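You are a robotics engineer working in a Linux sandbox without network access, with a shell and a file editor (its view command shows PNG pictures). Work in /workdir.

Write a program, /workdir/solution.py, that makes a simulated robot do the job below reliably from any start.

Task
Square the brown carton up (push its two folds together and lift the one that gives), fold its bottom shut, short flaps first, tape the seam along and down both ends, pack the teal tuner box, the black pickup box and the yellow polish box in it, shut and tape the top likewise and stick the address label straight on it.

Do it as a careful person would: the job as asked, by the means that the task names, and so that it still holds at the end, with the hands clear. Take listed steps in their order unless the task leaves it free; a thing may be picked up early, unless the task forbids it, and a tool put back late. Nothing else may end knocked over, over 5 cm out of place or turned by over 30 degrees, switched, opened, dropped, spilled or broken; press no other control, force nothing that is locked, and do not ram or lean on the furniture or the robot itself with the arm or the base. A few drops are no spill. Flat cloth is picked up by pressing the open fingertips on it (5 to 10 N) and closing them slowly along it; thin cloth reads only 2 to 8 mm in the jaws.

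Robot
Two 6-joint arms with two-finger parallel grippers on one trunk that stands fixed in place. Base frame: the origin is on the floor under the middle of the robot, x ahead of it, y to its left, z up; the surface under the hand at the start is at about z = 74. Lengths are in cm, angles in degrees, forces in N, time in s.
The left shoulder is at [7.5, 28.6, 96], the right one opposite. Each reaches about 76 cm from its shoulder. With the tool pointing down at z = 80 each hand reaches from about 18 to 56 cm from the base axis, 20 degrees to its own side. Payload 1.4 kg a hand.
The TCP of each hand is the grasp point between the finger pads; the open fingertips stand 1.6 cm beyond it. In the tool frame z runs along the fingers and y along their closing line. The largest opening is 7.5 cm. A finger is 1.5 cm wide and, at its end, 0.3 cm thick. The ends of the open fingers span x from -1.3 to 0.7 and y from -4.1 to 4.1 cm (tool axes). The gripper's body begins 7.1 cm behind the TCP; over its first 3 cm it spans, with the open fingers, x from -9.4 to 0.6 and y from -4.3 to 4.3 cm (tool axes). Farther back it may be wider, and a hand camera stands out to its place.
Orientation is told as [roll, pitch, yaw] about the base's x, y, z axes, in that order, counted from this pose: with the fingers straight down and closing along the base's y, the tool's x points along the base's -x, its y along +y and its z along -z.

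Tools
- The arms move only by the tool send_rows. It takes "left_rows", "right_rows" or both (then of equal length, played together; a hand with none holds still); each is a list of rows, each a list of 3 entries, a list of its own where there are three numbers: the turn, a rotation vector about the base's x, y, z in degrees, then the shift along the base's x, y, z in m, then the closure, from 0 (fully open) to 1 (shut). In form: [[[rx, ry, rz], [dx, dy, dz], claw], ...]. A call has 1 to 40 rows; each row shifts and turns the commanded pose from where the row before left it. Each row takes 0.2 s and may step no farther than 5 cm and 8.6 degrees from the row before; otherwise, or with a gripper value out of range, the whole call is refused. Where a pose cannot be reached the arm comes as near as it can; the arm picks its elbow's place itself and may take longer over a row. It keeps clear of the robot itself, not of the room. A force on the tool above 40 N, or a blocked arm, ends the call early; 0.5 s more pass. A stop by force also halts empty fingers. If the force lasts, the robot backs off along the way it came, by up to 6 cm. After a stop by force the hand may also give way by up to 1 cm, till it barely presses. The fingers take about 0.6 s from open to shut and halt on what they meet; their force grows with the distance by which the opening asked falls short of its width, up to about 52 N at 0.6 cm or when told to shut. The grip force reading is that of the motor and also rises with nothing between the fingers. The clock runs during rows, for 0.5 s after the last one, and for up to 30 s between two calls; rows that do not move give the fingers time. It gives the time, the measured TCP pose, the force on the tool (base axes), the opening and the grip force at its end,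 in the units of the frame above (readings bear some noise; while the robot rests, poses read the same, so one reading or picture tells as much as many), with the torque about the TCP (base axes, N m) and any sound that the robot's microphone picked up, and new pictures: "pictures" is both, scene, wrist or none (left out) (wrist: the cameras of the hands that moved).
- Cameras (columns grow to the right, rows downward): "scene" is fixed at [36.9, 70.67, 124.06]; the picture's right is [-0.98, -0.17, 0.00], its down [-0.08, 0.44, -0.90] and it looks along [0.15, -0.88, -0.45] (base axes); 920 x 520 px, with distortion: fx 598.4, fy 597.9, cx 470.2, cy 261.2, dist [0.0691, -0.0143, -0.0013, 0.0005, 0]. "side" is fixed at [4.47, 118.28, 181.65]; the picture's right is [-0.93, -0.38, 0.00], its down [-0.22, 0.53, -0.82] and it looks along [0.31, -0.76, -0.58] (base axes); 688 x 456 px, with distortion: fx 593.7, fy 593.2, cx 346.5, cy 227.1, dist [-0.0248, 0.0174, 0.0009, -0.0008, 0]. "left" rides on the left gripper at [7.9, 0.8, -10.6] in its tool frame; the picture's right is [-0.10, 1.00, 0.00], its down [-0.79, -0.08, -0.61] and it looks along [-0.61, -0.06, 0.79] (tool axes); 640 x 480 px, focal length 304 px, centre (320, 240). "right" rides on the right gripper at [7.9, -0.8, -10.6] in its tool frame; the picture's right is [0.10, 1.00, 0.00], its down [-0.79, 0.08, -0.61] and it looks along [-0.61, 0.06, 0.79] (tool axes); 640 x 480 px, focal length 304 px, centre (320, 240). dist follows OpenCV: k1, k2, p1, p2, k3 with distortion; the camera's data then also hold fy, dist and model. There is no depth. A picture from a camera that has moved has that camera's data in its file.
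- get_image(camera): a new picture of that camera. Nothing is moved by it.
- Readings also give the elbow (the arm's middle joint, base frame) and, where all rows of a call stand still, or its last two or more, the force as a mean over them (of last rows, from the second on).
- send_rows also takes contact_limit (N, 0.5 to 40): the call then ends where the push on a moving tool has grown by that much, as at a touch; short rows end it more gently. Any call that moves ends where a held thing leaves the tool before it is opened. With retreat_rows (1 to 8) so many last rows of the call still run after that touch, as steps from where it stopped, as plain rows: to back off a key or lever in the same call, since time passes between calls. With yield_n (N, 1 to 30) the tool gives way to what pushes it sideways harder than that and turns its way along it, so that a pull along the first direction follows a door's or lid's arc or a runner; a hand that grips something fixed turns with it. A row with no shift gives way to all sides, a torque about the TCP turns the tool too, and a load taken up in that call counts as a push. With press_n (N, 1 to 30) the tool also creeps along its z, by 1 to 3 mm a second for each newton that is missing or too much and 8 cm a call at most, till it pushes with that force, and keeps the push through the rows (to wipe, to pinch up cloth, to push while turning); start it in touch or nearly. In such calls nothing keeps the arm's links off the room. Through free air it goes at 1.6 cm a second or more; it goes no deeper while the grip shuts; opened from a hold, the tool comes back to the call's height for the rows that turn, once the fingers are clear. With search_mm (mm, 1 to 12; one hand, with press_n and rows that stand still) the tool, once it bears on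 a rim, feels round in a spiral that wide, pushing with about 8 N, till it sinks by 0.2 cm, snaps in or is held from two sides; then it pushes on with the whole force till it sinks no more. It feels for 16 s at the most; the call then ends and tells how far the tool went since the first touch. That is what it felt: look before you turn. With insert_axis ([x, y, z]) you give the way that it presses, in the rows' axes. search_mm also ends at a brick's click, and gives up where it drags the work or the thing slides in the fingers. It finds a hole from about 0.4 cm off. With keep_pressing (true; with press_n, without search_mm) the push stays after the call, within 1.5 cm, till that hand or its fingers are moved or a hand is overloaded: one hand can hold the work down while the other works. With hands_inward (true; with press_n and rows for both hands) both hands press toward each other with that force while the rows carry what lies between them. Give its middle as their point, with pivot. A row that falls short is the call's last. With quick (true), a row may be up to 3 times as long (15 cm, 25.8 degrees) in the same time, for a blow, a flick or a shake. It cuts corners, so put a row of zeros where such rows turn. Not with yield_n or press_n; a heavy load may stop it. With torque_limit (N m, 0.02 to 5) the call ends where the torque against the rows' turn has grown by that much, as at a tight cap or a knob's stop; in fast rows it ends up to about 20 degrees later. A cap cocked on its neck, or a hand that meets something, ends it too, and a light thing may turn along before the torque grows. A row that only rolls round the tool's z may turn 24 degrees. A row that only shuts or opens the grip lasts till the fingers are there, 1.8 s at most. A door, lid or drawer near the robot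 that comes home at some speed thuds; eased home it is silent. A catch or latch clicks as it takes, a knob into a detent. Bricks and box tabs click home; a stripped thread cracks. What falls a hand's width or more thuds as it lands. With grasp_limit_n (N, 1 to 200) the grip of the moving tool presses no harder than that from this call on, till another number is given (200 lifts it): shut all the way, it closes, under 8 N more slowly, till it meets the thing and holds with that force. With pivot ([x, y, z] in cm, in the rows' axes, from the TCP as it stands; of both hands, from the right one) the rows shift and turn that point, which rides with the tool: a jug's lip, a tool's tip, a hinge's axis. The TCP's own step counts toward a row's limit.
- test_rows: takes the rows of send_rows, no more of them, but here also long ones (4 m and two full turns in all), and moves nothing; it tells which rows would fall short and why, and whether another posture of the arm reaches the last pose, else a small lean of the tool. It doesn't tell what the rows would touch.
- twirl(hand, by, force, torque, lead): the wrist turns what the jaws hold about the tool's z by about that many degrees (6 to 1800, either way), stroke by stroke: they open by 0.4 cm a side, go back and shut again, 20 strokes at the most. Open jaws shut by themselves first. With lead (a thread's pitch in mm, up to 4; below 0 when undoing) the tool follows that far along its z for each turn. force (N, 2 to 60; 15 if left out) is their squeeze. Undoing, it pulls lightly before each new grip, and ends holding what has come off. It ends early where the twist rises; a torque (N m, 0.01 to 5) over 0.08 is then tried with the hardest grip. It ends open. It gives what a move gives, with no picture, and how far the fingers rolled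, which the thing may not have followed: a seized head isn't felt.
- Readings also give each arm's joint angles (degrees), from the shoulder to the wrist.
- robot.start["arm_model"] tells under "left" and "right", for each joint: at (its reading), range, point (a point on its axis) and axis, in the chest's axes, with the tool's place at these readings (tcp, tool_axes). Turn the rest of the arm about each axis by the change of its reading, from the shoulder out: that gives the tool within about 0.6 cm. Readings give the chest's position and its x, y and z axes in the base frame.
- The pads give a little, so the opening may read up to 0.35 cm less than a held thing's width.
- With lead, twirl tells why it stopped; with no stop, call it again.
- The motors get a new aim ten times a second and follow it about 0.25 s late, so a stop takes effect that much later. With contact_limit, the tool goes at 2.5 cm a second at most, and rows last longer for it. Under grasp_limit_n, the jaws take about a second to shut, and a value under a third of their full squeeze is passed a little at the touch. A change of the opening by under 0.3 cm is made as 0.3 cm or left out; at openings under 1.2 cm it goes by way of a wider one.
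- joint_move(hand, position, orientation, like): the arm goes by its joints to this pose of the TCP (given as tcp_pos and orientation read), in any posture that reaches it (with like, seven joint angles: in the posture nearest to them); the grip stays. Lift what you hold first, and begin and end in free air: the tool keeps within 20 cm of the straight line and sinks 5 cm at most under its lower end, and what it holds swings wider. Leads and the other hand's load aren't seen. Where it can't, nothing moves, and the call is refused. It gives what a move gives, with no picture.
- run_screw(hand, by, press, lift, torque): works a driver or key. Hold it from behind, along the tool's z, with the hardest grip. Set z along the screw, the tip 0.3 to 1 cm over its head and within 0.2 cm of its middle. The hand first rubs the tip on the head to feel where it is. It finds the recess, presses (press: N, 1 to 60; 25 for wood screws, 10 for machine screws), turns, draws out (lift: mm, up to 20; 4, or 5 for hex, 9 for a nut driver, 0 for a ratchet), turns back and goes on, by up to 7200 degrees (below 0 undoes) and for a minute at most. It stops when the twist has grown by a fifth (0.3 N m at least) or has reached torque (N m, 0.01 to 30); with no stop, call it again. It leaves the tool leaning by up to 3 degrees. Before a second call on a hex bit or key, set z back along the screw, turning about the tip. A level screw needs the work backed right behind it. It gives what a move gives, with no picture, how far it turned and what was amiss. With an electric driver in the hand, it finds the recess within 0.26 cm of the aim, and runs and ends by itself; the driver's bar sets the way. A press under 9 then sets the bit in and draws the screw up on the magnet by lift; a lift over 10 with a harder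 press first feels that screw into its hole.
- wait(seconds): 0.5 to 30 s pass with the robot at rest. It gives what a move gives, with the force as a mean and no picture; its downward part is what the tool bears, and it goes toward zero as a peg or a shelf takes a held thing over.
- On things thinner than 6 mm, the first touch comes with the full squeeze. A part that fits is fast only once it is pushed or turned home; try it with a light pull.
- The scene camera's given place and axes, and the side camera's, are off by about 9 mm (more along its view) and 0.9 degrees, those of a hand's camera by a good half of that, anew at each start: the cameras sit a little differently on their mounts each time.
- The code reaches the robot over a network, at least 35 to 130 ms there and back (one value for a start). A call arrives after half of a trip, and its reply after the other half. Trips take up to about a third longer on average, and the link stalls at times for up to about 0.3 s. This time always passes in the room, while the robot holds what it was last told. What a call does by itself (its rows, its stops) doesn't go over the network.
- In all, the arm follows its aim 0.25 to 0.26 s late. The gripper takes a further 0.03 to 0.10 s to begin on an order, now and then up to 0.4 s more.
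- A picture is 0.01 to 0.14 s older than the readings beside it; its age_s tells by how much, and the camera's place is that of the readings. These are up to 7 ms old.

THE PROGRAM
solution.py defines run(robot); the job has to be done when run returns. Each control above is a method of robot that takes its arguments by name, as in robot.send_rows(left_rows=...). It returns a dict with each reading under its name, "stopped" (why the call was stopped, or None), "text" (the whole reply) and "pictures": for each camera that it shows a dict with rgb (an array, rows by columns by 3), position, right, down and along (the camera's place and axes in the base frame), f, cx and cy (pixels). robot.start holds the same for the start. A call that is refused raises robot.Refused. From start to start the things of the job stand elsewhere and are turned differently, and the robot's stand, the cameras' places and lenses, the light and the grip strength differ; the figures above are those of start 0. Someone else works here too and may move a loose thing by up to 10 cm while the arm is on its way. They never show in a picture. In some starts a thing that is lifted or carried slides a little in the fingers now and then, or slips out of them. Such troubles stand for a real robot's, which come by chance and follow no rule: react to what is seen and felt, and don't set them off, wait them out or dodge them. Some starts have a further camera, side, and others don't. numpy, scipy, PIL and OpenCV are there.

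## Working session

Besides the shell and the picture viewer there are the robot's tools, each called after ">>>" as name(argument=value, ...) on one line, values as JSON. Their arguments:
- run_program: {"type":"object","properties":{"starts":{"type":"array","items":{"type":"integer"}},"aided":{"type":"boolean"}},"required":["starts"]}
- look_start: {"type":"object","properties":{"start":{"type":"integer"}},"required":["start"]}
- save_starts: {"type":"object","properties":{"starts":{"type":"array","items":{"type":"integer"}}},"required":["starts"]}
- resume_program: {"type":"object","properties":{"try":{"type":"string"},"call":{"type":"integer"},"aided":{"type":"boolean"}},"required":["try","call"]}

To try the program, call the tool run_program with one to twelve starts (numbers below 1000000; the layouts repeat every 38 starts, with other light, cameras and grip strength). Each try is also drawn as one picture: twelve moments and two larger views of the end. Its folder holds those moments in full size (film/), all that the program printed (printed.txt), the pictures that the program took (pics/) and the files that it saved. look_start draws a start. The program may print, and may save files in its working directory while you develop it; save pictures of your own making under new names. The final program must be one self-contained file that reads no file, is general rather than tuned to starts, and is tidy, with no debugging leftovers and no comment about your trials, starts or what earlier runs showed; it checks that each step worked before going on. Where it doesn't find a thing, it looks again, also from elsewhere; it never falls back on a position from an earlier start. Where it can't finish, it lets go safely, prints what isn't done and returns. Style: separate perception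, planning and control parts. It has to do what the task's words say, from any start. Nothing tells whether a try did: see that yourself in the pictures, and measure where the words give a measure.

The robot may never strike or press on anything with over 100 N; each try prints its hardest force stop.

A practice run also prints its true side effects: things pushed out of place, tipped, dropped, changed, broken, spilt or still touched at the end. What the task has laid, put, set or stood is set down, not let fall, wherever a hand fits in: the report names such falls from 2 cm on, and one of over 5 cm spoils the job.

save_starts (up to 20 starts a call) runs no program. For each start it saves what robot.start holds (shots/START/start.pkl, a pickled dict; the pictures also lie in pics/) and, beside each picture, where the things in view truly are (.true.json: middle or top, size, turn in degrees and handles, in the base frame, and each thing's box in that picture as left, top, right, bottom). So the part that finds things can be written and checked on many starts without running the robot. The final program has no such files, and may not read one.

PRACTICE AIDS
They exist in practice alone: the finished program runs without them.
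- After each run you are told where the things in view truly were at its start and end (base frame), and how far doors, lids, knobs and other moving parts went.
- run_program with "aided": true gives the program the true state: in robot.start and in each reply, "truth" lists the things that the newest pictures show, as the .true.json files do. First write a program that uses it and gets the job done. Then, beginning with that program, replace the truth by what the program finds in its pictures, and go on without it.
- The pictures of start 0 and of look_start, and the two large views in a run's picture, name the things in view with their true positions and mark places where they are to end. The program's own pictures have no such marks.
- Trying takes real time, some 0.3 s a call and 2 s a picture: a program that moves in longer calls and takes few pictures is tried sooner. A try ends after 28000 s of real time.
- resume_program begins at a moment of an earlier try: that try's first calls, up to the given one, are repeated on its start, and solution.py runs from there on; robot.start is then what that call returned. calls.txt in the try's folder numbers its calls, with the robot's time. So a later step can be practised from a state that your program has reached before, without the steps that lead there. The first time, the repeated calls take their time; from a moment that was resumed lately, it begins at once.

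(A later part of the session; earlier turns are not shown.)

```bash
cd /workdir && cat src/f2_asquare.py && cat src/h1_carton.py
```

```text
# ---------------------------------------------------------------- planning: squaring the carton

SHORT_WALL = RIGHT_FOLD - CREASE
TIP_HEIGHTS = (0.9, 1.15, 0.65, 1.0)
OVERBENT = -45
CLEAR_OF_ROBOT = (22.5, 20.5, 18.3)
OVERRUN = 2.5
FOLD_GRIPS = sorted((abs(offset) / 12 + abs(tilt - 12) / 80, offset, tilt) for offset in (0, -2, 2, -3.6, 3.6) for tilt in (0, 12, 24, 36))


def under_middle(flat, shear):
    """From the frame of the lying tube's front wall to that under its middle."""
    return flat @ Pose(X * WALL_HALF[1] * math.sin(math.radians(shear)))


def stop_stages(found, flat, slide, offset, tilt, swing):
    """The shut left hand's aims: leaning outward, its tip backs the left fold and later shoves the carton along."""
    def aim(x, z, lean=30, ahead=0, down=0, share=0.0, frame=flat):
        axes = frame.R @ turn(Z, -swing) @ turn(X, tilt) @ turn(Y, -lean) @ tool_axes(-Z, -Y)
        corner = vec(0.7 if tilt or swing else -0.3, 0, 1.6)
        return Aim.at(frame(LEFT_FOLD + slide * share + x, offset, z), axes, corner, frame.R @ vec(ahead, 0, -down), 0.0)

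    backing = aim(-0.3, 0, down=7)
    return {"above": [aim(-1.2, 8, frame=found)], "beside": [aim(-0.9, 0.45, frame=found)],
            "drag": [aim(-0.3, 0.35, ahead=ahead, frame=frame) for ahead, frame in ((0, found), (3, found), (3, flat), (0, flat))],
            "squeeze": [aim(-0.3, 0.35), backing], "pop": [backing],
            "raise": [backing, aim(-0.3, 0.7, 31, 3), aim(-0.3, 1.3, 33, 8), aim(-0.3, 1.3, 35, 8, share=0.36), aim(-0.3, 1.3, 39, 8, share=0.72),
                      aim(-0.3, 1.0, 43, 8, share=1), aim(-0.3, 0.7, 43, 8, share=1)],
            "leave": [aim(-2, 2.5, 45, share=1), aim(-8, 9, 40, share=1), aim(-14, 17, 30, share=1)]}


def lift_stages(found, flat, slide, offset, tilt, tip, shear=0):
    """The open right hand's aims: the tip of its outer finger squeezes and lifts the right fold, then both fingers bend it over."""
    def aim(x, z, lean=18, squeeze=0, down=0, share=0.0, pitch=0.0, deep=0.0, frame=flat):
        axes = frame.R @ turn(X, tilt + pitch * max(0, 25 - tilt)) @ turn(Y, lean) @ tool_axes(-Z, -Y)
        corner = vec(0.7 if tilt or pitch else -0.3, -FULL_GAP / 2, 1.6 - deep)
        push = unit(vec(LEFT_FOLD - x, 0, -z)) * squeeze - Z * down
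        return Aim.at(frame(x + slide * share, offset, z), axes, corner, frame.R @ push, FULL_GAP)

    def arc(angle, lean, squeeze=0, down=0, share=1.0, pitch=1.0, deep=0.0):
        x, _, z = vec(CREASE + 0.1, 0, CARD) + turn(Y, -angle) @ X * SHORT_WALL
        return aim(x, z, lean, squeeze, down, share, pitch, deep)

    beside = aim(RIGHT_FOLD + 0.6, tip, frame=found)
    return {"above": [beside.away(Z * 7)], "beside": [beside],
            "drag": [aim(RIGHT_FOLD, tip, 18, squeeze, frame=frame) for squeeze, frame in ((0, found), (3, found), (3, flat), (0, flat))],
            "squeeze": [aim(RIGHT_FOLD + 0.3, tip)] * 2 + [aim(RIGHT_FOLD, tip), aim(RIGHT_FOLD, tip, 18, 8)],
            "pop": [aim(RIGHT_FOLD, tip + 2.5, 18, squeeze) for squeeze in (10, 18, 26)]
            + [arc(22, 18, 18, 0, 0, 0, 0.3), arc(34, 18, 12, 0, 0, 0, 0.4)],
            "raise": [arc(48, 18, 6, 0, 0, 0, 0.45), arc(62, 18, 3, 0, 0, 0, 0.5), arc(62, 17, 9, 0, 0, 0.3, 0.2),
                      arc(72, 15, 9, 0, 0.36, 0.6, 0.2), arc(86, 12, 9, 0, 0.72, 0.9, 0.2), arc(100, 8, 9, deep=0.2), arc(102, -4, 9, 8)],
            "leave": [arc(102, -4, 4, 10)],
            "again": [arc(87 - shear, -4).away(flat.R @ vec(1, 0, 4)), arc(87 - shear, -4).away(flat.R[:, 0]), arc(90 - shear, -4, 3, 3),
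                      arc(95 - shear / 2, -4, 3, 4), arc(100, -4, 0, 8)],
            "bend": [arc(angle, -4, 0, 10) for angle in (112, 125, 135, 140)],
            "release": [arc(angle, -4, 0, down) for angle, down in ((130, 6), (115, 4), (100, 2))]
            + [arc(90, -4).away(flat.R @ vec(out, 0, up)) for out, up in ((0, 0.3), (3.5, 0.5), (4, 5))]}


def plan_bending(room, middle, shear, left):
    """The right hand's aims that bend the open tube over once more."""
    flat = under_middle(middle, -shear)
    options = ((cost, {name: aims for name, aims in lift_stages(flat, flat, 0, *grip, 1, shear).items() if name in ("again", "bend", "release")})
               for cost, *grip in FOLD_GRIPS)
    return room.choose("right", options, left, ignore=[CARTON], least=0.0, enough=1.2)


def plan_squaring(room, found, tip):
    """Both hands' aims for each stage of squaring, the frame to which they first drag the carton, and that of its front wall afterwards."""
    conditions = dict(ignore=(CARTON, "table"), least=-1.0, enough=1.2)
    best, plan, tried = -math.inf, None, set()
    slides = sorted(range(4, 13, 2), key=lambda slide: abs(found(slide + OVERRUN, 0, 0)[1] - 1))
    for clear, slide, aside in itertools.product(CLEAR_OF_ROBOT, slides, (0, 1.5)):
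        tube = lying(under_middle(found @ Pose(X * slide), OVERBENT), OVERBENT).blocks()
        corners = np.vstack([line(*block.corners()[[0, 3, 7, 4, 0]]) for block in tube])
        drag = found.R[:, 0] * aside + X * max(0, clear - corners[corners[:, 2] > TABLE_Z + 8, 0].min())
        if (slide, *drag) in tried:
            continue
        tried.add((slide, *drag))
        flat = found.shifted(drag)
        stops = ((cost + swing / 40, stop_stages(found, flat, slide, *grip, swing)) for swing in (0, 15, 30) for cost, *grip in FOLD_GRIPS)
        left = room.rank("left", stops, **conditions)
        right = room.rank("right", ((cost, lift_stages(found, flat, slide, *grip, tip)) for cost, *grip in FOLD_GRIPS), **conditions)
        ease = min(left[0], right[0], room.space(corners + drag, [CARTON]) + 0.3) - aside / 3
        if ease > best + 0.15:
            best, plan = ease, ({"left": left[1], "right": right[1]}, flat, flat @ Pose(X * (slide + OVERRUN)))
        if best > 0.5:
            break
    if best < -1.2:
        raise Trouble("there is no room to square the carton")
    return plan


# ---------------------------------------------------------------- control: squaring and carrying the carton

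SQUARE_ENOUGH = 11


class Skill:
    def __init__(self, eyes):
        self.eyes, self.arms, self.room = eyes, eyes.arms, eyes.room

    def spread(self):
        """How far apart the points are with which the two hands work."""
        return float(np.linalg.norm(self.arms.place("left") - self.arms.place("right")))


class Squaring(Skill):
    """Opens the flat carton to a square tube."""

    def go(self, stages, stage, pace, hands=tuple(SIDE)):
        """Goes through a stage, or as far as the card lets the hands; what came of it is seen afterwards."""
        with contextlib.suppress(Halted):
            self.arms.move({hand: stages[hand][stage] for hand in hands}, pace)

    def square(self):
        """Returns the frame of the front wall, on which the tube lies."""
        for tip in TIP_HEIGHTS:
            stages, after = self.approach(tip)
            self.go(stages, "squeeze", 0.35)
            self.go(stages, "pop", 0.5)
            if 35.3 < self.spread() < 37.0:
                break
            self.give_up(stages)
        else:
            raise Trouble("its fold does not give")
        self.go(stages, "raise", 0.9)
        self.go(stages, "leave", 2.0)
        self.go(stages, "bend", 1.0, ["right"])
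        self.go(stages, "release", 1.0, ["right"])
        return after

    def true_up(self, middle):
        """Bends the tube, which lies about over a level frame, over again while it leans."""
        for tries_left in (2, 1, 0):
            shear, middle = self.eyes.tube(middle).shear, self.eyes.frame
            if shear < SQUARE_ENOUGH:
                return
            if tries_left:
                self.arms.travel("left", REST["left"])
                stages = plan_bending(self.room, middle, shear, self.arms.posture("left"))
                self.arms.travel("right", stages["again"][0])
                for stage in ("again", "bend", "release"):
                    self.go({"right": stages}, stage, 1.0, ["right"])
                middle = under_middle(middle, -shear)
        raise Trouble("it does not stay square")

    def approach(self, tip):
        """Brings the fingertips to both folds; a carton that lies too near the robot is dragged away between them."""
        arms, eyes = self.arms, self.eyes
        for _ in range(6):
            found = eyes.places[CARTON]
            stages, flat, after = plan_squaring(self.room, found, tip)
            for hand in SIDE:
                arms.travel(hand, stages[hand]["above"][0])
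            if not eyes.stays(CARTON, *SIDE):
                continue
            self.go(stages, "beside", 1.2)
            arms.settle(*SIDE, within=0.1)
            if found.gap(flat)[0] > 0.5:
                self.go(stages, "drag", 0.5)
            if found.gap(flat)[0] < 2.0:
                return stages, after
            arms.move({hand: [arms.aim[hand].away(-flat.R[:, 0] * SIDE[hand] + Z * up) for up in (0.5, 8)] for hand in SIDE}, 1.2)
            eyes.note(CARTON, flat)
            eyes.locate(CARTON, [arms.look(hand) for hand in SIDE])
        raise Trouble("it does not stay in its place")

    def give_up(self, stages):
        """Lowers a fold that has not given, or lets go of one that has slipped, and lifts both hands off."""
        arms, held = self.arms, stages["right"]["squeeze"][-1]
        if self.spread() > 37.0:
            arms.move({"right": [held.changed(push=held.push / 2), stages["right"]["squeeze"][0]]}, 0.8)
        for hand in SIDE:
            arms.relax(hand)
        arms.move({hand: arms.aim[hand].away(Z * 6) for hand in SIDE}, 1.2)


class Carrying(Skill):
    """Moves the opened carton, by a flap or pressed between both hands."""

    def clamp(self, aims):
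        """Takes both hands through their aims at the end walls, as long as they hold the carton between them."""
        arms = self.arms

        def go(part, pace):
            arms.move({hand: aims[hand][part] for hand in SIDE}, pace)

        for hand in SIDE:
            arms.travel(hand, aims[hand][0])
        go(1, 1.2)
        arms.settle(*SIDE)
        go(slice(2, 4), 0.4)
        for k in range(4, len(aims["left"]) - 2, 2):
            if abs(self.spread() - 2 * END_FACE) < 1.8:
                go(slice(k, min(k + 2, len(aims["left"]) - 2)), 1.0)
        arms.move({hand: [aim.away(-unit(aim.push) * out) for out in (0, 2.5)] for hand, aim in arms.aim.items()}, 0.7)

    def stand_up(self, goal):
        """Sets the lying tube on its top end, as near to a level frame as can be."""
        arms, eyes = self.arms, self.eyes
        hand, stages, carton = plan_standing_up(self.room, eyes.carton, goal)
        arms.travel(OTHER[hand], REST[OTHER[hand]])
        arms.travel(hand, stages["near"][0])
        arms.move({hand: stages["about"]}, 1.2)
        arms.settle(hand)
        arms.move({hand: stages["hook"][0]}, 0.5, rest=2, grasp_limit_n=FULL_GRIP)
        arms.move({hand: stages["hook"][1:]}, 1.0)
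        arms.grip(hand, 0.0)
        self.set_down(hand, stages, carton)

    def set_down(self, hand, stages, carton):
        """Carries the carton by the flap that a hand holds, lets it down and looks at it."""
        arms = self.arms
        arms.move({hand: stages["carry"]}, 1.2)
        arms.settle(hand)
        arms.move({hand: stages["down"]}, 0.7)
        arms.grip(hand, stages["off"][0].gap)
        arms.move({hand: stages["off"]}, 1.5)
        self.eyes.expect(carton)
        self.eyes.standing(UPRIGHT)

    def shift(self, goal):
        """Brings the standing carton to a level frame, hanging from one of its upper flaps."""
        arms, eyes = self.arms, self.eyes
        for _ in range(4):
            shift, spin = eyes.carton.ground.gap(goal)
            if shift < 1.0 and spin < 3:
                return
            hand, stages, carton = plan_shift(self.room, eyes.carton, goal)
            arms.travel(OTHER[hand], REST[OTHER[hand]])
            arms.travel(hand, stages["near"][0])
            arms.move({hand: stages["about"]}, 1.2)
            arms.settle(hand)
            arms.grip(hand, 0.0, grasp_limit_n=FULL_GRIP)
            self.set_down(hand, stages, carton)

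    def lift_to(self, goal, *states):
        """Brings the carton, its upper flaps folded in, back to a level frame if it has been pushed off it."""
        shift, spin = self.eyes.carton.ground.gap(goal)
        if shift > 2.5 or spin > 5:
            aims, carton = plan_lift(self.room, self.eyes.carton, goal)
            self.clamp(aims)
            self.eyes.expect(carton)
            self.eyes.standing(*states)

    def turn_over(self, goal):
        """Turns the carton from its open top on to its shut bottom, at a level frame."""
        aims, carton = plan_turning_over(self.room, self.eyes.carton, goal)
        self.clamp(aims)
        self.eyes.expect(carton)
        if self.eyes.inspect(TURNING_FORMS, carton.ground).below != SHUT_HEIGHT:
            raise Trouble("it has not turned over")
```

```bash
cd /workdir && cat src/f_plan.py && cat src/g_ctl.py
```

```text
# ---------------------------------------------------------------- planning: room for the arms

JOINT_STIFFNESS = vec(330, 380, 400, 18, 11.5, 11.5)
JOINT_GIVE = np.degrees(1 / JOINT_STIFFNESS) + GEAR_GIVE
BODY = [Block(Pose((-1, 0, 86)), (37.6, 120, 8.4)), Block(Pose((0, 0, 100)), (12, 12, 120))]
WAY_LOW, WAY_HIGH = vec(-90, -50, 30, -85, 6, -114), vec(130, 114, 171, 85, 174, 114)


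class Trouble(Exception):
    """A step could not be done."""


class Halted(Trouble):
    """An arm was stopped, or lost what it held."""


class Aim:
    """Where a tool is to be, with what force one of its points is to push there, and how wide its jaws stand."""

    def __init__(self, pose, push=(0, 0, 0), point=FINGERTIP, gap=None):
        self.pose, self.push, self.point, self.gap = pose, np.array(push, float), np.array(point, float), gap

    @classmethod
    def at(cls, place, axes, point=FINGERTIP, push=(0, 0, 0), gap=None):
        return cls(Pose(place - axes @ point, axes), push, point, gap)

    @property
    def place(self):
        return self.pose(self.point)

    def changed(self, **parts):
        return Aim(**{**vars(self), **parts})

    def away(self, shift):
        """The same aim, shifted and pushing on nothing."""
        return self.changed(pose=self.pose.shifted(shift), push=(0, 0, 0))

    def closed_on_point(self, gap):
        """The same aim with the jaws narrower, the finger that has its point staying in place."""
        return Aim.at(self.place, self.pose.R, self.point - Y * np.sign(self.point[1]) * (self.gap - gap) / 2, self.push, gap)

    def toward(self, other, s):
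        def between(a, b):
            return a + s * (b - a)

        gap = other.gap if self.gap is None or other.gap is None else between(self.gap, other.gap)
        return Aim.at(between(self.place, other.place), self.pose.toward(other.pose, s).R, between(self.point, other.point),
                      between(self.push, other.push), gap)

    def posture(self, hand, load=None):
        return Posture(hand, inverse(hand, self.pose), self.gap or 0.0, load)

    def margin(self, hand):
        """Degrees by which the joints stay inside their ranges, also with what they have to be commanded on for the push."""
        margin = joint_margin(hand, self.pose)
        if margin < 0 or not self.push.any():
            return margin
        q = inverse(hand, self.pose)
        q = q + joint_torques(hand, q, self.push, self.place) * JOINT_GIVE
        return min(margin, (q - JOINT_LOW).min() + 3, (JOINT_HIGH - q).min() + 3)


class Room:
    """The obstacles round the arms, and free ways between them."""

    def __init__(self):
        self.blocks = {"table": [Block(Pose((60, 0, TABLE_Z - 20)), (200, 200, 40))]}
        self.random = np.random.default_rng(0)

    def put(self, name, pose):
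        self.blocks[name] = [block.on(pose) for block in THINGS[name].blocks]

    def having(self, name, blocks):
        """Another room, in which one thing takes up other blocks."""
        room = Room()
        room.blocks = {**self.blocks, name: blocks}
        return room

    def bound(self, table, leaflet, gun):
        """Notes the wall at the table's right end, the instruction board, and the other work that lies beyond the tape gun."""
        near, right, _ = table.corners()[0]
        beyond = Pose((near + 33, gun.p[1] + 59, TABLE_Z))
        self.blocks["surroundings"] = [Block(Pose((50, right - 21, 100)), (200, 40, 200)), Block(beyond, (66, 100, 8)),
                                       Block(leaflet @ LEAFLET.pose @ Pose(X * 3), LEAFLET.size + X * 6),
                                       Block(beyond @ LEAFLET.pose @ Pose(X * 3), (6, 100, 30))]

    def obstacles(self, ignore=()):
        return [block for name, blocks in self.blocks.items() if name not in ignore for block in blocks]

    def space(self, points, ignore=()):
        """Least distance of some points from what stands on and about the table."""
        return float(min(block.distances(points).min() for block in self.obstacles(("table", *ignore)) + BODY))

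    def clearance(self, posture, other=None, ignore=(), touched=()):
        """Least distance of an arm from the obstacles, itself and the other arm. Fingertips may meet touched blocks."""
        points, radii = posture.outline[:, :3], posture.outline[:, 3]
        gaps = [(block.distances(points) - radii).min() for block in self.obstacles(ignore)]
        body = min((block.distances(points) - radii).min() for block in BODY)
        gaps.append(min(body + 1.0, 8 * body + 1.0))
        for block in touched:
            distances = block.distances(points) - radii
            distances[:len(FINGER_TAPER)] = np.where(FINGER_TAPER > 10, 10, distances[:len(FINGER_TAPER)] * FINGER_TAPER)
            gaps.append(distances.min())
        gaps.append(ball_gap(posture.front, posture.upper_arm) - 1.5)
        if other is not None:
            gaps.append(ball_gap(posture.bulk, other.bulk))
        return float(min(gaps))

    def ease(self, hand, aim, other=None, load=None, ignore=(), touched=()):
        """How well an arm takes an aim: its clearance in cm, or less where a joint nears its end."""
        reach = aim.margin(hand) / 5
        if reach < 0.6:
            return reach - 5
        room = self.clearance(aim.posture(hand, load), other, ignore, touched)
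        return min(reach, room, 3.0) + 0.05 * min(reach, 7.0) + 0.05 * min(room, 6.0)

    def rank(self, hand, options, others=None, load=None, ignore=(), touched=None, least=0.8, enough=4.0):
        """Of options (penalty, aims in a list or in named stages) the one that the arm takes with most ease: that ease and its aims."""
        best, chosen = -math.inf, (-math.inf, None)
        for penalty, stages in options:
            worst, aims = enough, sum(stages.values(), []) if isinstance(stages, dict) else stages
            for k in sorted(range(len(aims)), key=lambda k: -abs(2 * k - len(aims))):
                if worst - penalty <= best or worst < least:
                    break
                other = others[k] if isinstance(others, list) else others
                worst = min(worst, self.ease(hand, aims[k], other, load, ignore, touched[k] if touched else ()))
            if worst - penalty > best and worst >= least:
                best, chosen = worst - penalty, (worst, stages)
        return chosen

    def choose(self, hand, options, *others, **conditions):
        aims = self.rank(hand, options, *others, **conditions)[1]
        if aims is None:
            raise Trouble(f"the {hand} hand has no room to work")
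        return aims

    def route(self, hand, start, goal, gap, other=None, load=None, ignore=()):
        """Joint angles of the corners of a free way from start to goal; it keeps a margin, less so near its ends."""
        def room_at(q):
            return self.clearance(Posture(hand, q, gap, load), other, ignore)

        def free(a, b, margin):
            count = int(np.abs(b - a).max() / 3) + 1
            for k in sorted(range(1, count + 1), key=lambda k: -(k & -k)):
                q = a + (b - a) * k / count
                if room_at(q) < min([margin] + [have + margin / 30 * np.abs(q - end).max() for end, have in ends]):
                    return False
            return True

        ends = [(q, room_at(q) - 0.2) for q in (start, goal)]
        for margin in (2.5, 1.4, 0.6):
            way = self.explore(hand, start, goal, functools.partial(free, margin=margin))
            if way:
                return way
        raise Trouble(f"no free way for the {hand} arm")

    def explore(self, hand, start, goal, free):
        """Grows a tree of free steps from each end till they meet."""
        if free(start, goal):
            return [goal]
        trees = [[(start, None)], [(goal, None)]]
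        for attempt in range(1000):
            tree, facing = trees[attempt % 2], trees[1 - attempt % 2]
            if attempt % 4 < 2:
                node = tree[self.random.integers(len(tree))]
                target = inverse(hand, forward(hand, node[0]).shifted(self.random.normal((0, 0, 5), 4)))
            else:
                target = start + (goal - start) * self.random.random() + self.random.normal(size=6) * (15 + attempt / 20)
                node = min(tree, key=lambda item: np.linalg.norm(item[0] - target))
                target = node[0] + (target - node[0]) * self.random.choice((0.3, 1.0))
            if (np.clip(target, WAY_LOW, WAY_HIGH) != target).any() or not free(node[0], target):
                continue
            tree.append((target, node))
            nearest = min(facing, key=lambda item: np.linalg.norm(item[0] - target))
            if free(target, nearest[0]):
                way = self.branch(tree[-1])[::-1] + self.branch(nearest)
                return self.shortened(way[::-1] if attempt % 2 else way, free)[1:]
        return None

    @staticmethod
    def branch(node):
        return [node[0]] + (Room.branch(node[1]) if node[1] else [])

    @staticmethod
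    def shortened(way, free):
        for _ in range(5):
            k = 1
            while k < len(way) - 1:
                nearer = (2 * way[k] + way[k - 1] + way[k + 1]) / 4
                if free(way[k - 1], way[k + 1]):
                    del way[k]
                    continue
                if free(way[k - 1], nearer) and free(nearer, way[k + 1]):
                    way[k] = nearer
                k += 1
        return way


# ---------------------------------------------------------------- control: moving the arms

OTHER = {"left": "right", "right": "left"}
JOINT_LAG = vec(0.07, 0.12, 0.08, 0.33, 0.27, 0.32)
JOINT_DROOP = vec(-0.07, 0.13, -0.02, -0.04, -0.05, -0.05)


class Arms:
    """Moves both arms in true coordinates, by way of their models."""

    def __init__(self, robot, room):
        self.robot, self.room, self.reply = robot, room, robot.start
        self.models = {hand: ArmModel(hand) for hand in SIDE}
        self.opening = {hand: self.gap(hand) for hand in SIDE}
        self.load = {hand: None for hand in SIDE}
        self.weight = {hand: (0.0, FINGERTIP) for hand in SIDE}
        self.command, self.aim, self.trim, self.lag, self.sounds = {}, {}, {}, {}, []
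        for hand in SIDE:
            self.rebase(hand)

    def rebase(self, hand):
        """Takes the place where an arm stands as its command."""
        self.command[hand] = Pose(self.reply[hand + "_tcp_pos"], from_rpy(self.reply[hand + "_orientation"]))
        self.trim[hand], self.lag[hand] = np.zeros(6), np.zeros(6)
        self.aim[hand] = Aim(self.pose(hand), gap=self.opening[hand])

    def recalibrate(self, models):
        self.models = models
        for hand in SIDE:
            self.aim[hand] = Aim(self.pose(hand), gap=self.opening[hand])

    def readings(self, hand):
        return np.delete(np.array(self.reply[hand + "_joint angles"], float), 2)

    def angles(self, hand):
        """The readings, less what the gears give under the tool's load."""
        q = self.readings(hand)
        if not (self.weight[hand][0] or hand in self.aim and self.aim[hand].push.any()):
            return q
        own = weight_torques(hand, q)
        borne = np.radians(inverse(hand, self.command[hand]) - q - self.lag[hand] + JOINT_DROOP) * JOINT_STIFFNESS
        return q + gear_errors(own - borne) - gear_errors(own)

    def pose(self, hand):
        return self.models[hand].tool(self.angles(hand))

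    def gap(self, hand):
        return float(self.reply[hand + "_finger_gap"])

    def force(self, hand):
        return np.array(self.reply[hand + "_force"], float)

    def posture(self, hand):
        return Posture(hand, inverse(hand, self.pose(hand)), self.gap(hand), self.load[hand])

    def carrying(self, hand, q):
        weight, middle = self.weight[hand]
        return joint_torques(hand, q, Z * weight, forward(hand, q)(middle))

    def commands_for(self, hand, track):
        """The poses to command so that the soft, rubbing joints follow a list of aims."""
        commands, last = [self.command[hand]], self.models[hand].readings(self.aim[hand].pose)
        for aim in track:
            q = self.models[hand].readings(aim.pose)
            self.lag[hand], last = np.clip(self.lag[hand] + q - last, -JOINT_LAG, JOINT_LAG), q
            torques = joint_torques(hand, q, aim.push, forward(hand, q)(aim.point)) + self.carrying(hand, q)
            q = q + torques * JOINT_GIVE + self.lag[hand] + self.trim[hand] - JOINT_DROOP
            commands.append(forward(hand, np.clip(q, JOINT_LOW + 0.7, JOINT_HIGH - 0.7)))
        return commands

    def send(self, rows, options):
        """Returns whether all the rows ran."""
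        try:
            self.reply = self.robot.send_rows(**rows, **options)
        except self.robot.Refused:
            return False
        self.sounds += (self.reply.get("heard") or "").replace(",", " ").split()
        return not self.reply["stopped"] and "out of reach" not in self.reply["text"]

    def play(self, tracks, **options):
        """Plays lists of aims, one aim a row."""
        commands = {hand: self.commands_for(hand, track) for hand, track in tracks.items()}
        rows = {hand: [] for hand in tracks}
        for k in range(len(next(iter(tracks.values())))):
            steps = {hand: (poses[k + 1].p - poses[k].p, rotvec(poses[k + 1].R @ poses[k].R.T)) for hand, poses in commands.items()}
            parts = int(max(max(np.linalg.norm(shift) / 4.8, np.linalg.norm(spin) / 8.3) for shift, spin in steps.values())) + 1
            for hand, (shift, spin) in steps.items():
                if tracks[hand][k].gap is not None:
                    self.opening[hand] = tracks[hand][k].gap
                claw = float(np.clip(1 - self.opening[hand] / FULL_GAP, 0, 1))
                rows[hand] += [[(spin / parts).tolist(), (shift / parts / 100).tolist(), claw]] * parts
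        count = len(next(iter(rows.values())))
        calls = math.ceil(count / 40)
        for k in range(calls):
            part = slice(k * count // calls, (k + 1) * count // calls)
            if not self.send({hand + "_rows": rows[hand][part] for hand in rows}, options):
                for hand in tracks:
                    self.opening[hand] = FULL_GAP * (1 - rows[hand][part][0][2])
                    self.rebase(hand)
                raise Halted(f"the {' or '.join(tracks)} arm was stopped")
        for hand, track in tracks.items():
            self.command[hand], self.aim[hand] = commands[hand][-1], track[-1].changed(gap=self.opening[hand])

    def move(self, goals, pace=2.5, rest=0, **options):
        """Moves along straight lines through a pose or aim, or a list of them, for each hand; pace is in cm a row."""
        goals = {hand: [g if isinstance(g, Aim) else Aim(g) for g in (goal if isinstance(goal, list) else [goal])]
                 for hand, goal in goals.items()}
        tracks = {hand: [self.aim[hand]] for hand in goals}
        for k in range(max(map(len, goals.values()))):
            legs = {hand: (tracks[hand][-1], aims[min(k, len(aims) - 1)]) for hand, aims in goals.items()}
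            length = max(max(a.pose.gap(b.pose)[0], a.pose.gap(b.pose)[1] / 3, np.linalg.norm(a.push - b.push) / 5)
                         for a, b in legs.values())
            count = max(1, math.ceil(length / pace))
            for hand, (a, b) in legs.items():
                tracks[hand] += [a.toward(b, (n + 1) / count) for n in range(count)]
        self.play({hand: track[1:] + track[-1:] * rest for hand, track in tracks.items()}, **options)

    def grip(self, hand, gap, **options):
        self.play({hand: [self.aim[hand].changed(gap=gap)] * 2}, **options)

    def withdraw(self, hand, distance):
        """Draws a hand back along its fingers."""
        aim = self.aim[hand]
        self.move({hand: aim.away(-aim.pose.R[:, 2] * distance)}, 2.0)

    def travel(self, hand, goal, ignore=(), pace=4.0):
        """Takes one arm to an aim by a free way."""
        if joint_margin(hand, goal.pose) < 1:
            raise Trouble(f"a place is out of the {hand} arm's reach")
        way = [inverse(hand, self.aim[hand].pose)]
        way += self.room.route(hand, way[0], inverse(hand, goal.pose), max(self.gap(hand), goal.gap or 0),
                               self.posture(OTHER[hand]), self.load[hand], ignore)
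        track = []
        for a, b in zip(way, way[1:]):
            shift, spin = forward(hand, a).gap(forward(hand, b))
            count = math.ceil(max(shift * 1.1, spin / 1.9, np.abs(b - a).max() / 2) / pace + 0.01)
            track += [Aim(forward(hand, a + (b - a) * (n + 1) / count)) for n in range(count)]
        track[len(track) // 3:] = [aim.changed(gap=goal.gap) for aim in track[len(track) // 3:]]
        self.trim[hand] = np.zeros(6)
        self.play({hand: track + [goal]})

    def unload(self, hand):
        self.load[hand], self.weight[hand] = None, (0.0, FINGERTIP)

    def come_off(self, hand):
        """Draws a hand out of whatever it is at. It lets go first, unless it carries something."""
        if self.gap(hand) < 1.0:
            self.unload(hand)
        with contextlib.suppress(Halted):
            self.relax(hand)
        with contextlib.suppress(Halted):
            if self.load[hand] is None and self.opening[hand] < self.gap(hand) - 0.1:
                self.grip(hand, min(FULL_GAP, self.gap(hand) + 2.0))
        aim, other = self.aim[hand], self.posture(OTHER[hand])
        ways = [unit(Z * up - aim.pose.R[:, 2] * back) for up, back in ((1, 1), (0.3, 1), (1, 0), (1, -0.5), (0, 1))]
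        goals = [aim.away(way * distance) for distance in (8, 4) for way in ways]
        for goal in sorted(goals, key=lambda goal: -min(1.5, self.room.ease(hand, goal, other, self.load[hand], [CARTON])))[:3]:
            with contextlib.suppress(Halted):
                return self.move({hand: goal}, 1.5)

    def place(self, hand):
        return self.pose(hand)(self.aim[hand].point)

    def miss(self, hand):
        return self.place(hand) - self.aim[hand].place

    def relax(self, hand):
        """Stops a hand's push, where it is."""
        self.move({hand: self.aim[hand].away(self.miss(hand))}, 1.0)

    def strain(self, hand):
        q = self.readings(hand)
        carried = np.degrees(self.carrying(hand, q) / JOINT_STIFFNESS)
        return inverse(hand, self.command[hand]) - q - carried - self.trim[hand] - self.lag[hand] + JOINT_DROOP

    def felt(self, hand):
        """The force with which the tool pushes, from how far the joints give way."""
        q = self.readings(hand)
        give = [np.degrees(joint_torques(hand, q, axis, forward(hand, q)(self.aim[hand].point)) / JOINT_STIFFNESS) for axis in (X, Y, Z)]
        return np.linalg.lstsq((np.array(give) / JOINT_LAG).T, self.strain(hand) / JOINT_LAG, rcond=None)[0]

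    def stray(self, hand):
        """By how much a hand misses its aim, other than along its push."""
        miss, push = self.miss(hand), self.aim[hand].push
        return miss - push * (push @ miss) / max(push @ push, 1e-6)

    def settle(self, *hands, within=0.15):
        """Makes up for what is left of the joints' friction and of a load's weight."""
        for _ in range(3):
            off = [hand for hand in hands if np.linalg.norm(self.stray(hand)) > within]
            if not off:
                return
            for hand in off:
                goal = self.aim[hand].pose.shifted(self.miss(hand) - self.stray(hand))
                self.trim[hand] = np.clip(self.trim[hand] + 0.7 * (inverse(hand, goal) - inverse(hand, self.pose(hand))), -4, 4)
            self.play({hand: [self.aim[hand]] for hand in off})

    def look(self, hand, slack=9):
        picture = self.robot.get_image(camera=hand)["pictures"][hand]
        in_the_way = np.vstack([self.posture(OTHER[hand]).bulk, self.posture(hand).upper_arm])
        return View(hand, picture, self.angles(hand), self.gap(hand), self.models[hand], in_the_way, slack)
```

```bash
cd /workdir && cat src/g_eyes.py && cat src/h9_job.py && cat src/d_things.py
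```

```text
# ---------------------------------------------------------------- control: looking

SURVEY = ((34, -30, 100, -10, -5, 40), (36, -28, 104, -30, 15, 70), (48, -12, 98, 10, -25, 60), (28, -6, 90, -30, -15, 80),
          (42, -4, 96, 0, -45, 15), (44, -26, 98, 0, -35, -10), (34, -12, 104, 0, -18, 0), (32, -2, 96, 10, -20, -55),
          (34, 0, 108, 20, 10, -65), (36, -24, 90, 30, 15, -90), (32, -28, 106, 20, 0, -90), (42, -22, 106, 10, -20, -40))
UNSEEN = [Block(Pose((60, 0, TABLE_Z + 4)), (200, 200, 10)), Block(Pose((50, -62, 100)), (200, 40, 200)),
          Block(Pose((50, 0, TABLE_Z), turn(Y, 24)) @ Pose((10, 0, 14)), (20, 200, 30))]
SIGHT = unit(vec(0, -0.3, 1))


def mirrored(hand, x, y, z, roll, pitch, yaw, gap=None):
    """An aim that is given for the right hand, for either hand."""
    s = -SIDE[hand]
    return Aim(Pose((x, s * y, z), from_rpy((s * roll, pitch, s * yaw))), gap=gap)


REST = {hand: mirrored(hand, 30, -32, 104, 0, -20, 0) for hand in SIDE}


def sight_options(hand, mount, target, distance, heading, drop, gap, here):
    """Ways to get a target into the free part of the hand's picture, seen about along a heading and from a height angle."""
    upright = tool_axes(SIGHT, X).T
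    for swing, more, roll, back in itertools.product((0, -20, 20, -40, 40, -60, 60), (0, 12, -12, 25), range(-90, 91, 30), (0, 5)):
        way = turn(Z, heading + swing) @ turn(Y, drop + more) @ X
        axes = tool_axes(way, turn(Z, heading + swing) @ Y) @ turn(Z, roll) @ upright
        pose = Pose(target - way * (distance + back), axes) @ mount.inv()
        yield abs(swing) / 50 + abs(more) / 25 + back / 10 + here.gap(pose)[1] / 200, [Aim(pose, gap=gap)]


class Eyes:
    """Takes pictures with the hands' cameras and keeps track of where the things are."""

    def __init__(self, arms):
        self.arms, self.room = arms, arms.room
        self.places, self.views = {}, []
        self.table = self.carton = self.frame = self.flaps = None

    def survey(self):
        """Looks over the table from many sides, learns the arms' errors from the pictures and finds the things."""
        arms, views = self.arms, []
        self.room.blocks["surroundings"] = UNSEEN
        for hand in SIDE:
            arms.travel(hand, REST[hand])
        for hand in SIDE:
            for spot in SURVEY:
                arms.travel(hand, mirrored(hand, *spot, FULL_GAP))
                views.append(arms.look(hand, slack=31))
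            arms.travel(hand, REST[hand])
        arms.recalibrate(calibrate(views, match_features(views)))
        self.table = find_table(views)
        for name, thing in THINGS.items():
            self.note(name, find(thing, views, self.table) or self.seek(name))
        self.room.bound(self.table, find_leaflet(views, self.table), self.places[GUN])

    def note(self, name, pose):
        self.places[name] = pose
        self.room.put(name, pose)
        return pose

    def forget(self, name):
        self.places.pop(name, None)
        self.room.blocks.pop(name, None)

    def screens(self, *shown):
        return self.room.obstacles(("table", "surroundings", *shown))

    def look_at(self, hand, target, distance, heading=None, drop=52):
        """A view of a place; unless a heading is given, from the hand's own side."""
        arms = self.arms
        heading = Pose(R=tool_axes(Z, target - arm_base(hand))).yaw if heading is None else heading
        options = sight_options(hand, arms.models[hand].mount, target, distance, heading, drop, arms.opening[hand], arms.pose(hand))
        aims = self.room.choose(hand, sorted(options, key=lambda option: option[0]), arms.posture(OTHER[hand]), arms.load[hand], least=2.0, enough=2.6)
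        arms.travel(hand, aims[0])
        return arms.look(hand)

    def seek(self, name):
        """Looks over the whole table for a thing, with whichever hands are free to."""
        views = []
        hands = sorted(SIDE, key=lambda hand: (hand == "left") != (name == GUN))
        for hand in (hand for hand in hands if self.arms.aim[hand].push @ Z > -1):
            for x, y in ((35, 32), (55, 28), (45, 5), (30, 12)):
                try:
                    views.append(self.look_at(hand, vec(x, SIDE[hand] * y, TABLE_Z), 34))
                except Trouble:
                    continue
            self.arms.travel(hand, REST[hand])
            pose = find(THINGS[name], views, self.table, self.screens(name)) if views else None
            if pose:
                return pose
        raise Trouble(f"the {name} is not to be seen")

    def locate(self, name, views):
        """Where a thing lies now: near where it was, as some views show, or else wherever further looks find it."""
        thing, last = THINGS[name], self.places[name]
        fit = Fit(thing.shape, views, self.screens(name))
        pose = fit.search(last, 1, 5)
        if fit.agreement(pose)[0] > 1.25 * SOUND_FIT:
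            return self.note(name, pose)
        hand = views[0].hand
        wider = [self.look_at(hand, last.p, 32, heading) for heading in (None, 60 * SIDE[hand])]
        return self.note(name, find(thing, views + wider, self.table, self.screens(name)) or self.seek(name))

    def stays(self, name, *hands):
        """Whether a thing still lies where it was, as the hands see it from where they are."""
        last, before = self.places[name], [self.arms.aim[hand] for hand in hands]
        shift, spin = last.gap(self.locate(name, [self.arms.look(hand) for hand in hands]))
        if shift > 0.9 or spin > 4:
            return False
        self.note(name, last)
        for hand, aim in zip(hands, before):
            if aim is not self.arms.aim[hand]:
                self.arms.travel(hand, aim)
        return True

    def refresh(self, name, hand):
        """Looks at a thing that a hand has just let go of."""
        self.locate(name, [self.arms.look(hand)])

    def grasp_on(self, name, hand, grasp):
        """The pose of the tool in the frame of a thing that it holds, about by a given grasp."""
        fit, tool = Fit(THINGS[name].shape, [self.arms.look(hand)]), self.arms.pose(hand)
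        pose = fit.search(tool @ grasp.inv(), 2, 8)
        return pose.inv() @ tool if fit.agreement(pose)[0] > SOUND_FIT else grasp

    def inspect(self, forms, guess, hands=tuple(SIDE)):
        """Looks at the opened carton, which has one of some forms and is about on a level frame."""
        middle, views = forms[0][0](guess).pose.p, []
        for distance, heading, reach, swing in ((36, 50, 3, 10), (42, 10, 12, 40)):
            views += [self.look_at(hand, middle, distance, -SIDE[hand] * heading) for hand in hands]
            frame, carton, flaps, agreement = fit_carton(forms, guess, views, self.screens(CARTON), reach, swing)
            if agreement > SOUND_CARTON:
                self.frame, self.flaps, self.views = frame, flaps, views
                return self.expect(carton, flap_height(flaps[1].min()))
        raise Trouble("the carton is not as it should be")

    def expect(self, carton, above=OPEN_HEIGHT):
        self.places.pop(CARTON, None)
        self.carton, self.room.blocks[CARTON] = carton, [carton.hull(above)]
        return carton

    def tube(self, middle):
        """The opened carton, which lies about over a level frame."""
        self.expect(lying(middle))
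        return self.inspect(LYING_FORMS, middle)

    def standing(self, *states, hands=tuple(SIDE)):
        """The carton, which stands about where it was expected, with its flaps about in one of some states."""
        below, highest = self.carton.below, min(np.hstack(state).min() for state in states)
        self.expect(self.carton, flap_height(highest))
        return self.inspect([form for state in states for form in standing_forms(below, state)], self.carton.ground, hands)

    def tape(self):
        """For each place on the tape's track, whether there is tape on it."""
        carton = self.standing(SHUT, HALF_SHUT)
        taped = np.max([tape_contrasts(carton, view) for view in self.views], axis=0) > TAPE_CONTRAST
        for hand, swing, drop in (("right", 20, 45), ("left", -130, 45), ("right", -5, 25), ("left", -155, 25)):
            if not (taped[:8] if hand == "right" else taped[-8:]).all():
                with contextlib.suppress(Trouble):
                    view = self.look_at(hand, carton.pose(9 * SIDE[hand], 0, 3), 26, carton.pose.yaw + swing, drop)
                    taped |= tape_contrasts(carton, view) > TAPE_CONTRAST
        return taped

    def label(self):
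        """Where the label lies on the shut carton, or None."""
        lid = self.carton.pose @ Pose(Z * SHUT_HEIGHT)
        views = []
        for hand in SIDE:
            views.append(self.look_at(hand, lid.p, 28, drop=65))
            fit = Fit(label_shape(), views)
            pose = fit.search(lid, 6, 20)
            if min(fit.agreement(pose)) > SOUND_LABEL:
                return pose
        return None


# ---------------------------------------------------------------- the job

class Job:
    def __init__(self, robot):
        self.eyes = Eyes(Arms(robot, Room()))
        self.arms, self.room = self.eyes.arms, self.eyes.room
        self.squaring, self.carrying, self.folding = Squaring(self.eyes), Carrying(self.eyes), Folding(self.eyes)
        self.taping, self.packing, self.labelling = Taping(self.eyes), Packing(self.eyes), Labelling(self.eyes)
        self.bench = self.gun_home = None

    def do(self, step, tries=3):
        """Does a step; after a mishap the hands let go, and it is begun again from what is seen then."""
        for attempt in range(tries):
            try:
                return step(again=attempt > 0)
            except Trouble:
                self.let_go()
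                if attempt == tries - 1:
                    raise

    def let_go(self):
        """Takes the hands clear of the work, and lays the tape gun down."""
        arms = self.arms
        for hand in SIDE:
            arms.come_off(hand)
        for hand in ("right", "left") * 2:
            try:
                if hand == "left" and arms.load[hand] is not None:
                    self.taping.lay_down()
                if arms.aim[hand].pose.gap(REST[hand].pose)[0] > 1:
                    arms.travel(hand, REST[hand])
            except Trouble:
                arms.come_off(hand)

    def look_round(self, again):
        self.eyes.survey()
        self.bench, self.gun_home = plan_work_place(self.room, self.eyes.table), self.eyes.places[GUN]

    def square_up(self, again):
        self.squaring.true_up(self.squaring.square())

    def stand_up(self, again):
        eyes = self.eyes
        if again:
            eyes.inspect(standing_forms(OPEN_HEIGHT, UPRIGHT) + LYING_FORMS, eyes.frame.toward(self.bench, 0.5))
        if not eyes.carton.stands:
            self.carrying.stand_up(self.bench)
        self.carrying.shift(self.bench)

    def fold(self, again):
        if again:
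            self.eyes.standing(*FLAP_STATES)
        self.folding.fold()

    def tape(self, again):
        if again:
            self.eyes.standing(HALF_SHUT, SHUT)
            self.carrying.lift_to(self.bench, HALF_SHUT, SHUT)
            if GUN not in self.room.blocks:
                self.eyes.note(GUN, self.eyes.seek(GUN))
        aside = self.folding.hold_down()
        self.taping.pick_up()
        self.taping.tape(aside)
        self.taping.lay_down()
        if not self.eyes.tape().all():
            raise Trouble("the tape does not lie along the whole seam and down both ends")

    def turn_over(self, again):
        if again:
            self.eyes.inspect(TURNING_FORMS, self.bench)
        if self.eyes.carton.below == OPEN_HEIGHT:
            self.carrying.turn_over(self.bench)
        self.carrying.shift(self.bench)

    def pack(self, again):
        if again:
            self.eyes.standing(UPRIGHT)
        self.arms.travel("left", REST["left"])
        for name in BOXES:
            self.packing.pack(name)
        self.eyes.standing(UPRIGHT)
        self.carrying.lift_to(self.bench, UPRIGHT)

    def label(self, again):
        eyes, labelling = self.eyes, self.labelling
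        spot = None
        if again:
            eyes.standing(SHUT)
            spot = eyes.label()
        if spot is None:
            self.arms.travel("left", REST["left"])
            style, spot = labelling.peel()
            labelling.lay(style, spot)
        labelling.press(spot)
        spot = eyes.label()
        if spot is None or abs(wrap(spot.yaw - eyes.carton.pose.yaw, 180)) > 8:
            raise Trouble("the label does not lie straight on the carton")

    def tidy_up(self, again):
        self.taping.swing([self.gun_home])
        for hand in SIDE:
            self.arms.travel(hand, REST[hand])


def run(robot):
    job = Job(robot)
    steps = [("finding the things", job.look_round), ("squaring the carton up", job.square_up), ("standing it on end", job.stand_up),
             ("folding its bottom", job.fold), ("taping its bottom", job.tape), ("turning it over", job.turn_over),
             ("packing the boxes", job.pack), ("folding its top", job.fold), ("taping its top", job.tape),
             ("sticking the label on", job.label), ("putting the tape gun back", job.tidy_up)]
    for k, (name, step) in enumerate(steps):
        try:
            job.do(step)
        except Trouble as trouble:
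            print(f"Stopped while {name}: {trouble}. Not done: {', '.join(name for name, _ in steps[k:])}.")
            return
    print("The carton is packed, taped and labelled.")


# ---------------------------------------------------------------- the things' shapes

CARTON, GUN, LABEL = "brown carton", "tape gun", "address label"
CARD = 0.34
FLAP = 8.1
WALL_HALF = vec(11.17, 8.17)
HINGE_HEIGHT = (4.7, 5.1)
SHUT_HEIGHT = HINGE_HEIGHT[1] + CARD / 2
OPEN_HEIGHT = HINGE_HEIGHT[1] + FLAP
UPRIGHT, SHORT_BENT, FAR_BENT, HALF_SHUT, SHUT = FLAP_STATES = (0, 0), (48, 0), (85, (0, 40)), (85, (48, 39)), (90, 90)
LEFT_FOLD, CREASE, RIGHT_FOLD = -11.0, 11.0, 27.0
FLAT_CARTON = Block(Pose(((LEFT_FOLD + RIGHT_FOLD) / 2, 0, 0.6)), (RIGHT_FOLD - LEFT_FOLD, 2 * OPEN_HEIGHT, 1.2))


class Carton:
    """The opened carton. Its frame lies in the middle of the walls, x along the seam and z toward the upper end.
    With shear, the long wall on the side of y is ahead of the other."""

    def __init__(self, pose, shear=0.0, below=OPEN_HEIGHT):
        self.pose, self.shear, self.below = pose, shear, below

    @property
    def ground(self):
        return self.pose @ Pose(-Z * self.below)

    @property
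    def stands(self):
        return self.pose.R[2, 2] > 0.7

    def faced(self):
        """The same standing carton, its frame turned so that x leads away from the robot and to the left."""
        return Carton(self.pose @ Pose(R=turn(Z, 180 * (abs(wrap(self.pose.yaw - 75)) > 90))), self.shear, self.below)

    def wall(self, axis, side):
        """Frame in the middle of a wall, y upward and z out of it. Axis 0 has the short walls."""
        skew = turn(Z, -self.shear)
        middle, out = (X * side * WALL_HALF[0], skew @ X * side) if axis == 0 else (skew @ Y * side * WALL_HALF[1], Y * side)
        return self.pose @ Pose(middle, np.column_stack([np.cross(Z, out), Z, out]))

    def flap(self, axis, side, angle):
        """Frame on an upper flap's hinge, y along the flap and z out of its outer face."""
        return self.wall(axis, side) @ Pose(Y * HINGE_HEIGHT[axis], turn(X, -angle))

    def flap_block(self, axis, side, angle):
        return Block(self.flap(axis, side, angle) @ Pose((0, FLAP / 2, 0)), (2 * WALL_HALF[1 - axis] - 2 * CARD, FLAP, CARD))

    def wall_block(self, axis, side):
        """A wall, with its lower flap while that is open."""
        low = min(self.below, HINGE_HEIGHT[axis] + FLAP)
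        return Block(self.wall(axis, side) @ Pose(Y * (HINGE_HEIGHT[axis] - low) / 2), (2 * WALL_HALF[1 - axis], HINGE_HEIGHT[axis] + low, CARD))

    def blocks(self, short=0.0, long=0.0):
        """Walls and upper flaps, these folded in by the given angles (one for both, or one for each side)."""
        return [block for axis, angles in enumerate((short, long)) for side, angle in zip((1, -1), np.broadcast_to(angles, 2))
                for block in (self.wall_block(axis, side), self.flap_block(axis, side, angle))]

    def hull(self, above=OPEN_HEIGHT):
        size = 2 * WALL_HALF + CARD + (2 * WALL_HALF[1] * abs(math.sin(math.radians(self.shear))), 0)
        return Block(self.pose @ Pose((0, 0, (above - self.below) / 2)), (*size, above + self.below))


def flap_height(angle):
    """How high over the carton's middle a long flap reaches."""
    return SHUT_HEIGHT + FLAP * max(0, math.cos(math.radians(angle)))


def standing(frame, below, shear=0.0):
    """The carton as it stands on a level frame."""
    return Carton(frame @ Pose(Z * below), shear, below)


def lying(frame, shear=0.0):
    """The carton as it lies on its front wall, its middle over a level frame. Its bottom is the upper end."""
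    return Carton(frame @ Pose(Z * (WALL_HALF[1] * math.cos(math.radians(shear)) + CARD / 2), turn(X, 90)), shear)


def standing_forms(below, flaps):
    """The forms in which to look for the standing carton; with both ends open it may be sheared."""
    loose = below == OPEN_HEIGHT and np.hstack(flaps).min() < 20
    return [(functools.partial(standing, below=below), shear, flaps) for shear in ((3, 16) if loose else (0,))]


LYING_FORMS = [(lying, shear, UPRIGHT) for shear in (4, 18, 32)]
TURNING_FORMS = standing_forms(SHUT_HEIGHT, UPRIGHT) + standing_forms(OPEN_HEIGHT, SHUT)

ROLL = vec(3.7, 0.9, 0.0)
ROLLER = vec(14.15, -5.05, 0.0)
ROLLER_RADIUS = 1.2
GUN_WIDTH = 5.8
GUN_WEIGHT = 3.0
GUN_MIDDLE = vec(0.5, -1.0, 0.0)
HANDLE_Y = -1.7
GUN_BALLS = np.array([(*(ROLL + turn(Z, a) @ X * 3.3 + Z * z), 2.1) for a in range(0, 360, 45) for z in (-1, 1)]
                     + [(x, HANDLE_Y, 0, 1.7) for x in (-14, -11.5, -9, -6.5, -4)]
                     + [(x, y, z, 1.3) for x, y in ((14.15, -5.05), (12.7, -2.8), (10.5, -4)) for z in (-1.6, 1.6)])
GUN_BLOCKS = [Drum(Pose(ROLL - Z * 0.2), (10.8, 10.8, 5.4)), Block(Pose((11.8, -3.6, -0.2)), (7.2, 5.4, 5.4)),
              Block(Pose((2, -2.5, -2.4)), (12, 5, 1)), Block(Pose((-8.7, HANDLE_Y, 0)), (13, 2.1, 3.0))]

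BOXES = {"teal tuner box": vec(11.0, 5.5, 4.0), "black pickup box": vec(11.5, 5.0, 3.5), "yellow polish box": vec(8.5, 4.0, 3.5)}
LABEL_SIZE = vec(11.4, 7.6, 0.02)
LABEL_HEIGHT = 7.5
FEEDER = Block(Pose((2.8, 0, -3.8)), (10.8, 11.6, 7.4))
LEAFLET = Block(Pose(R=turn(Y, 30)) @ Pose((0.2, 0, 15.4)), (0.4, 42, 30))
```

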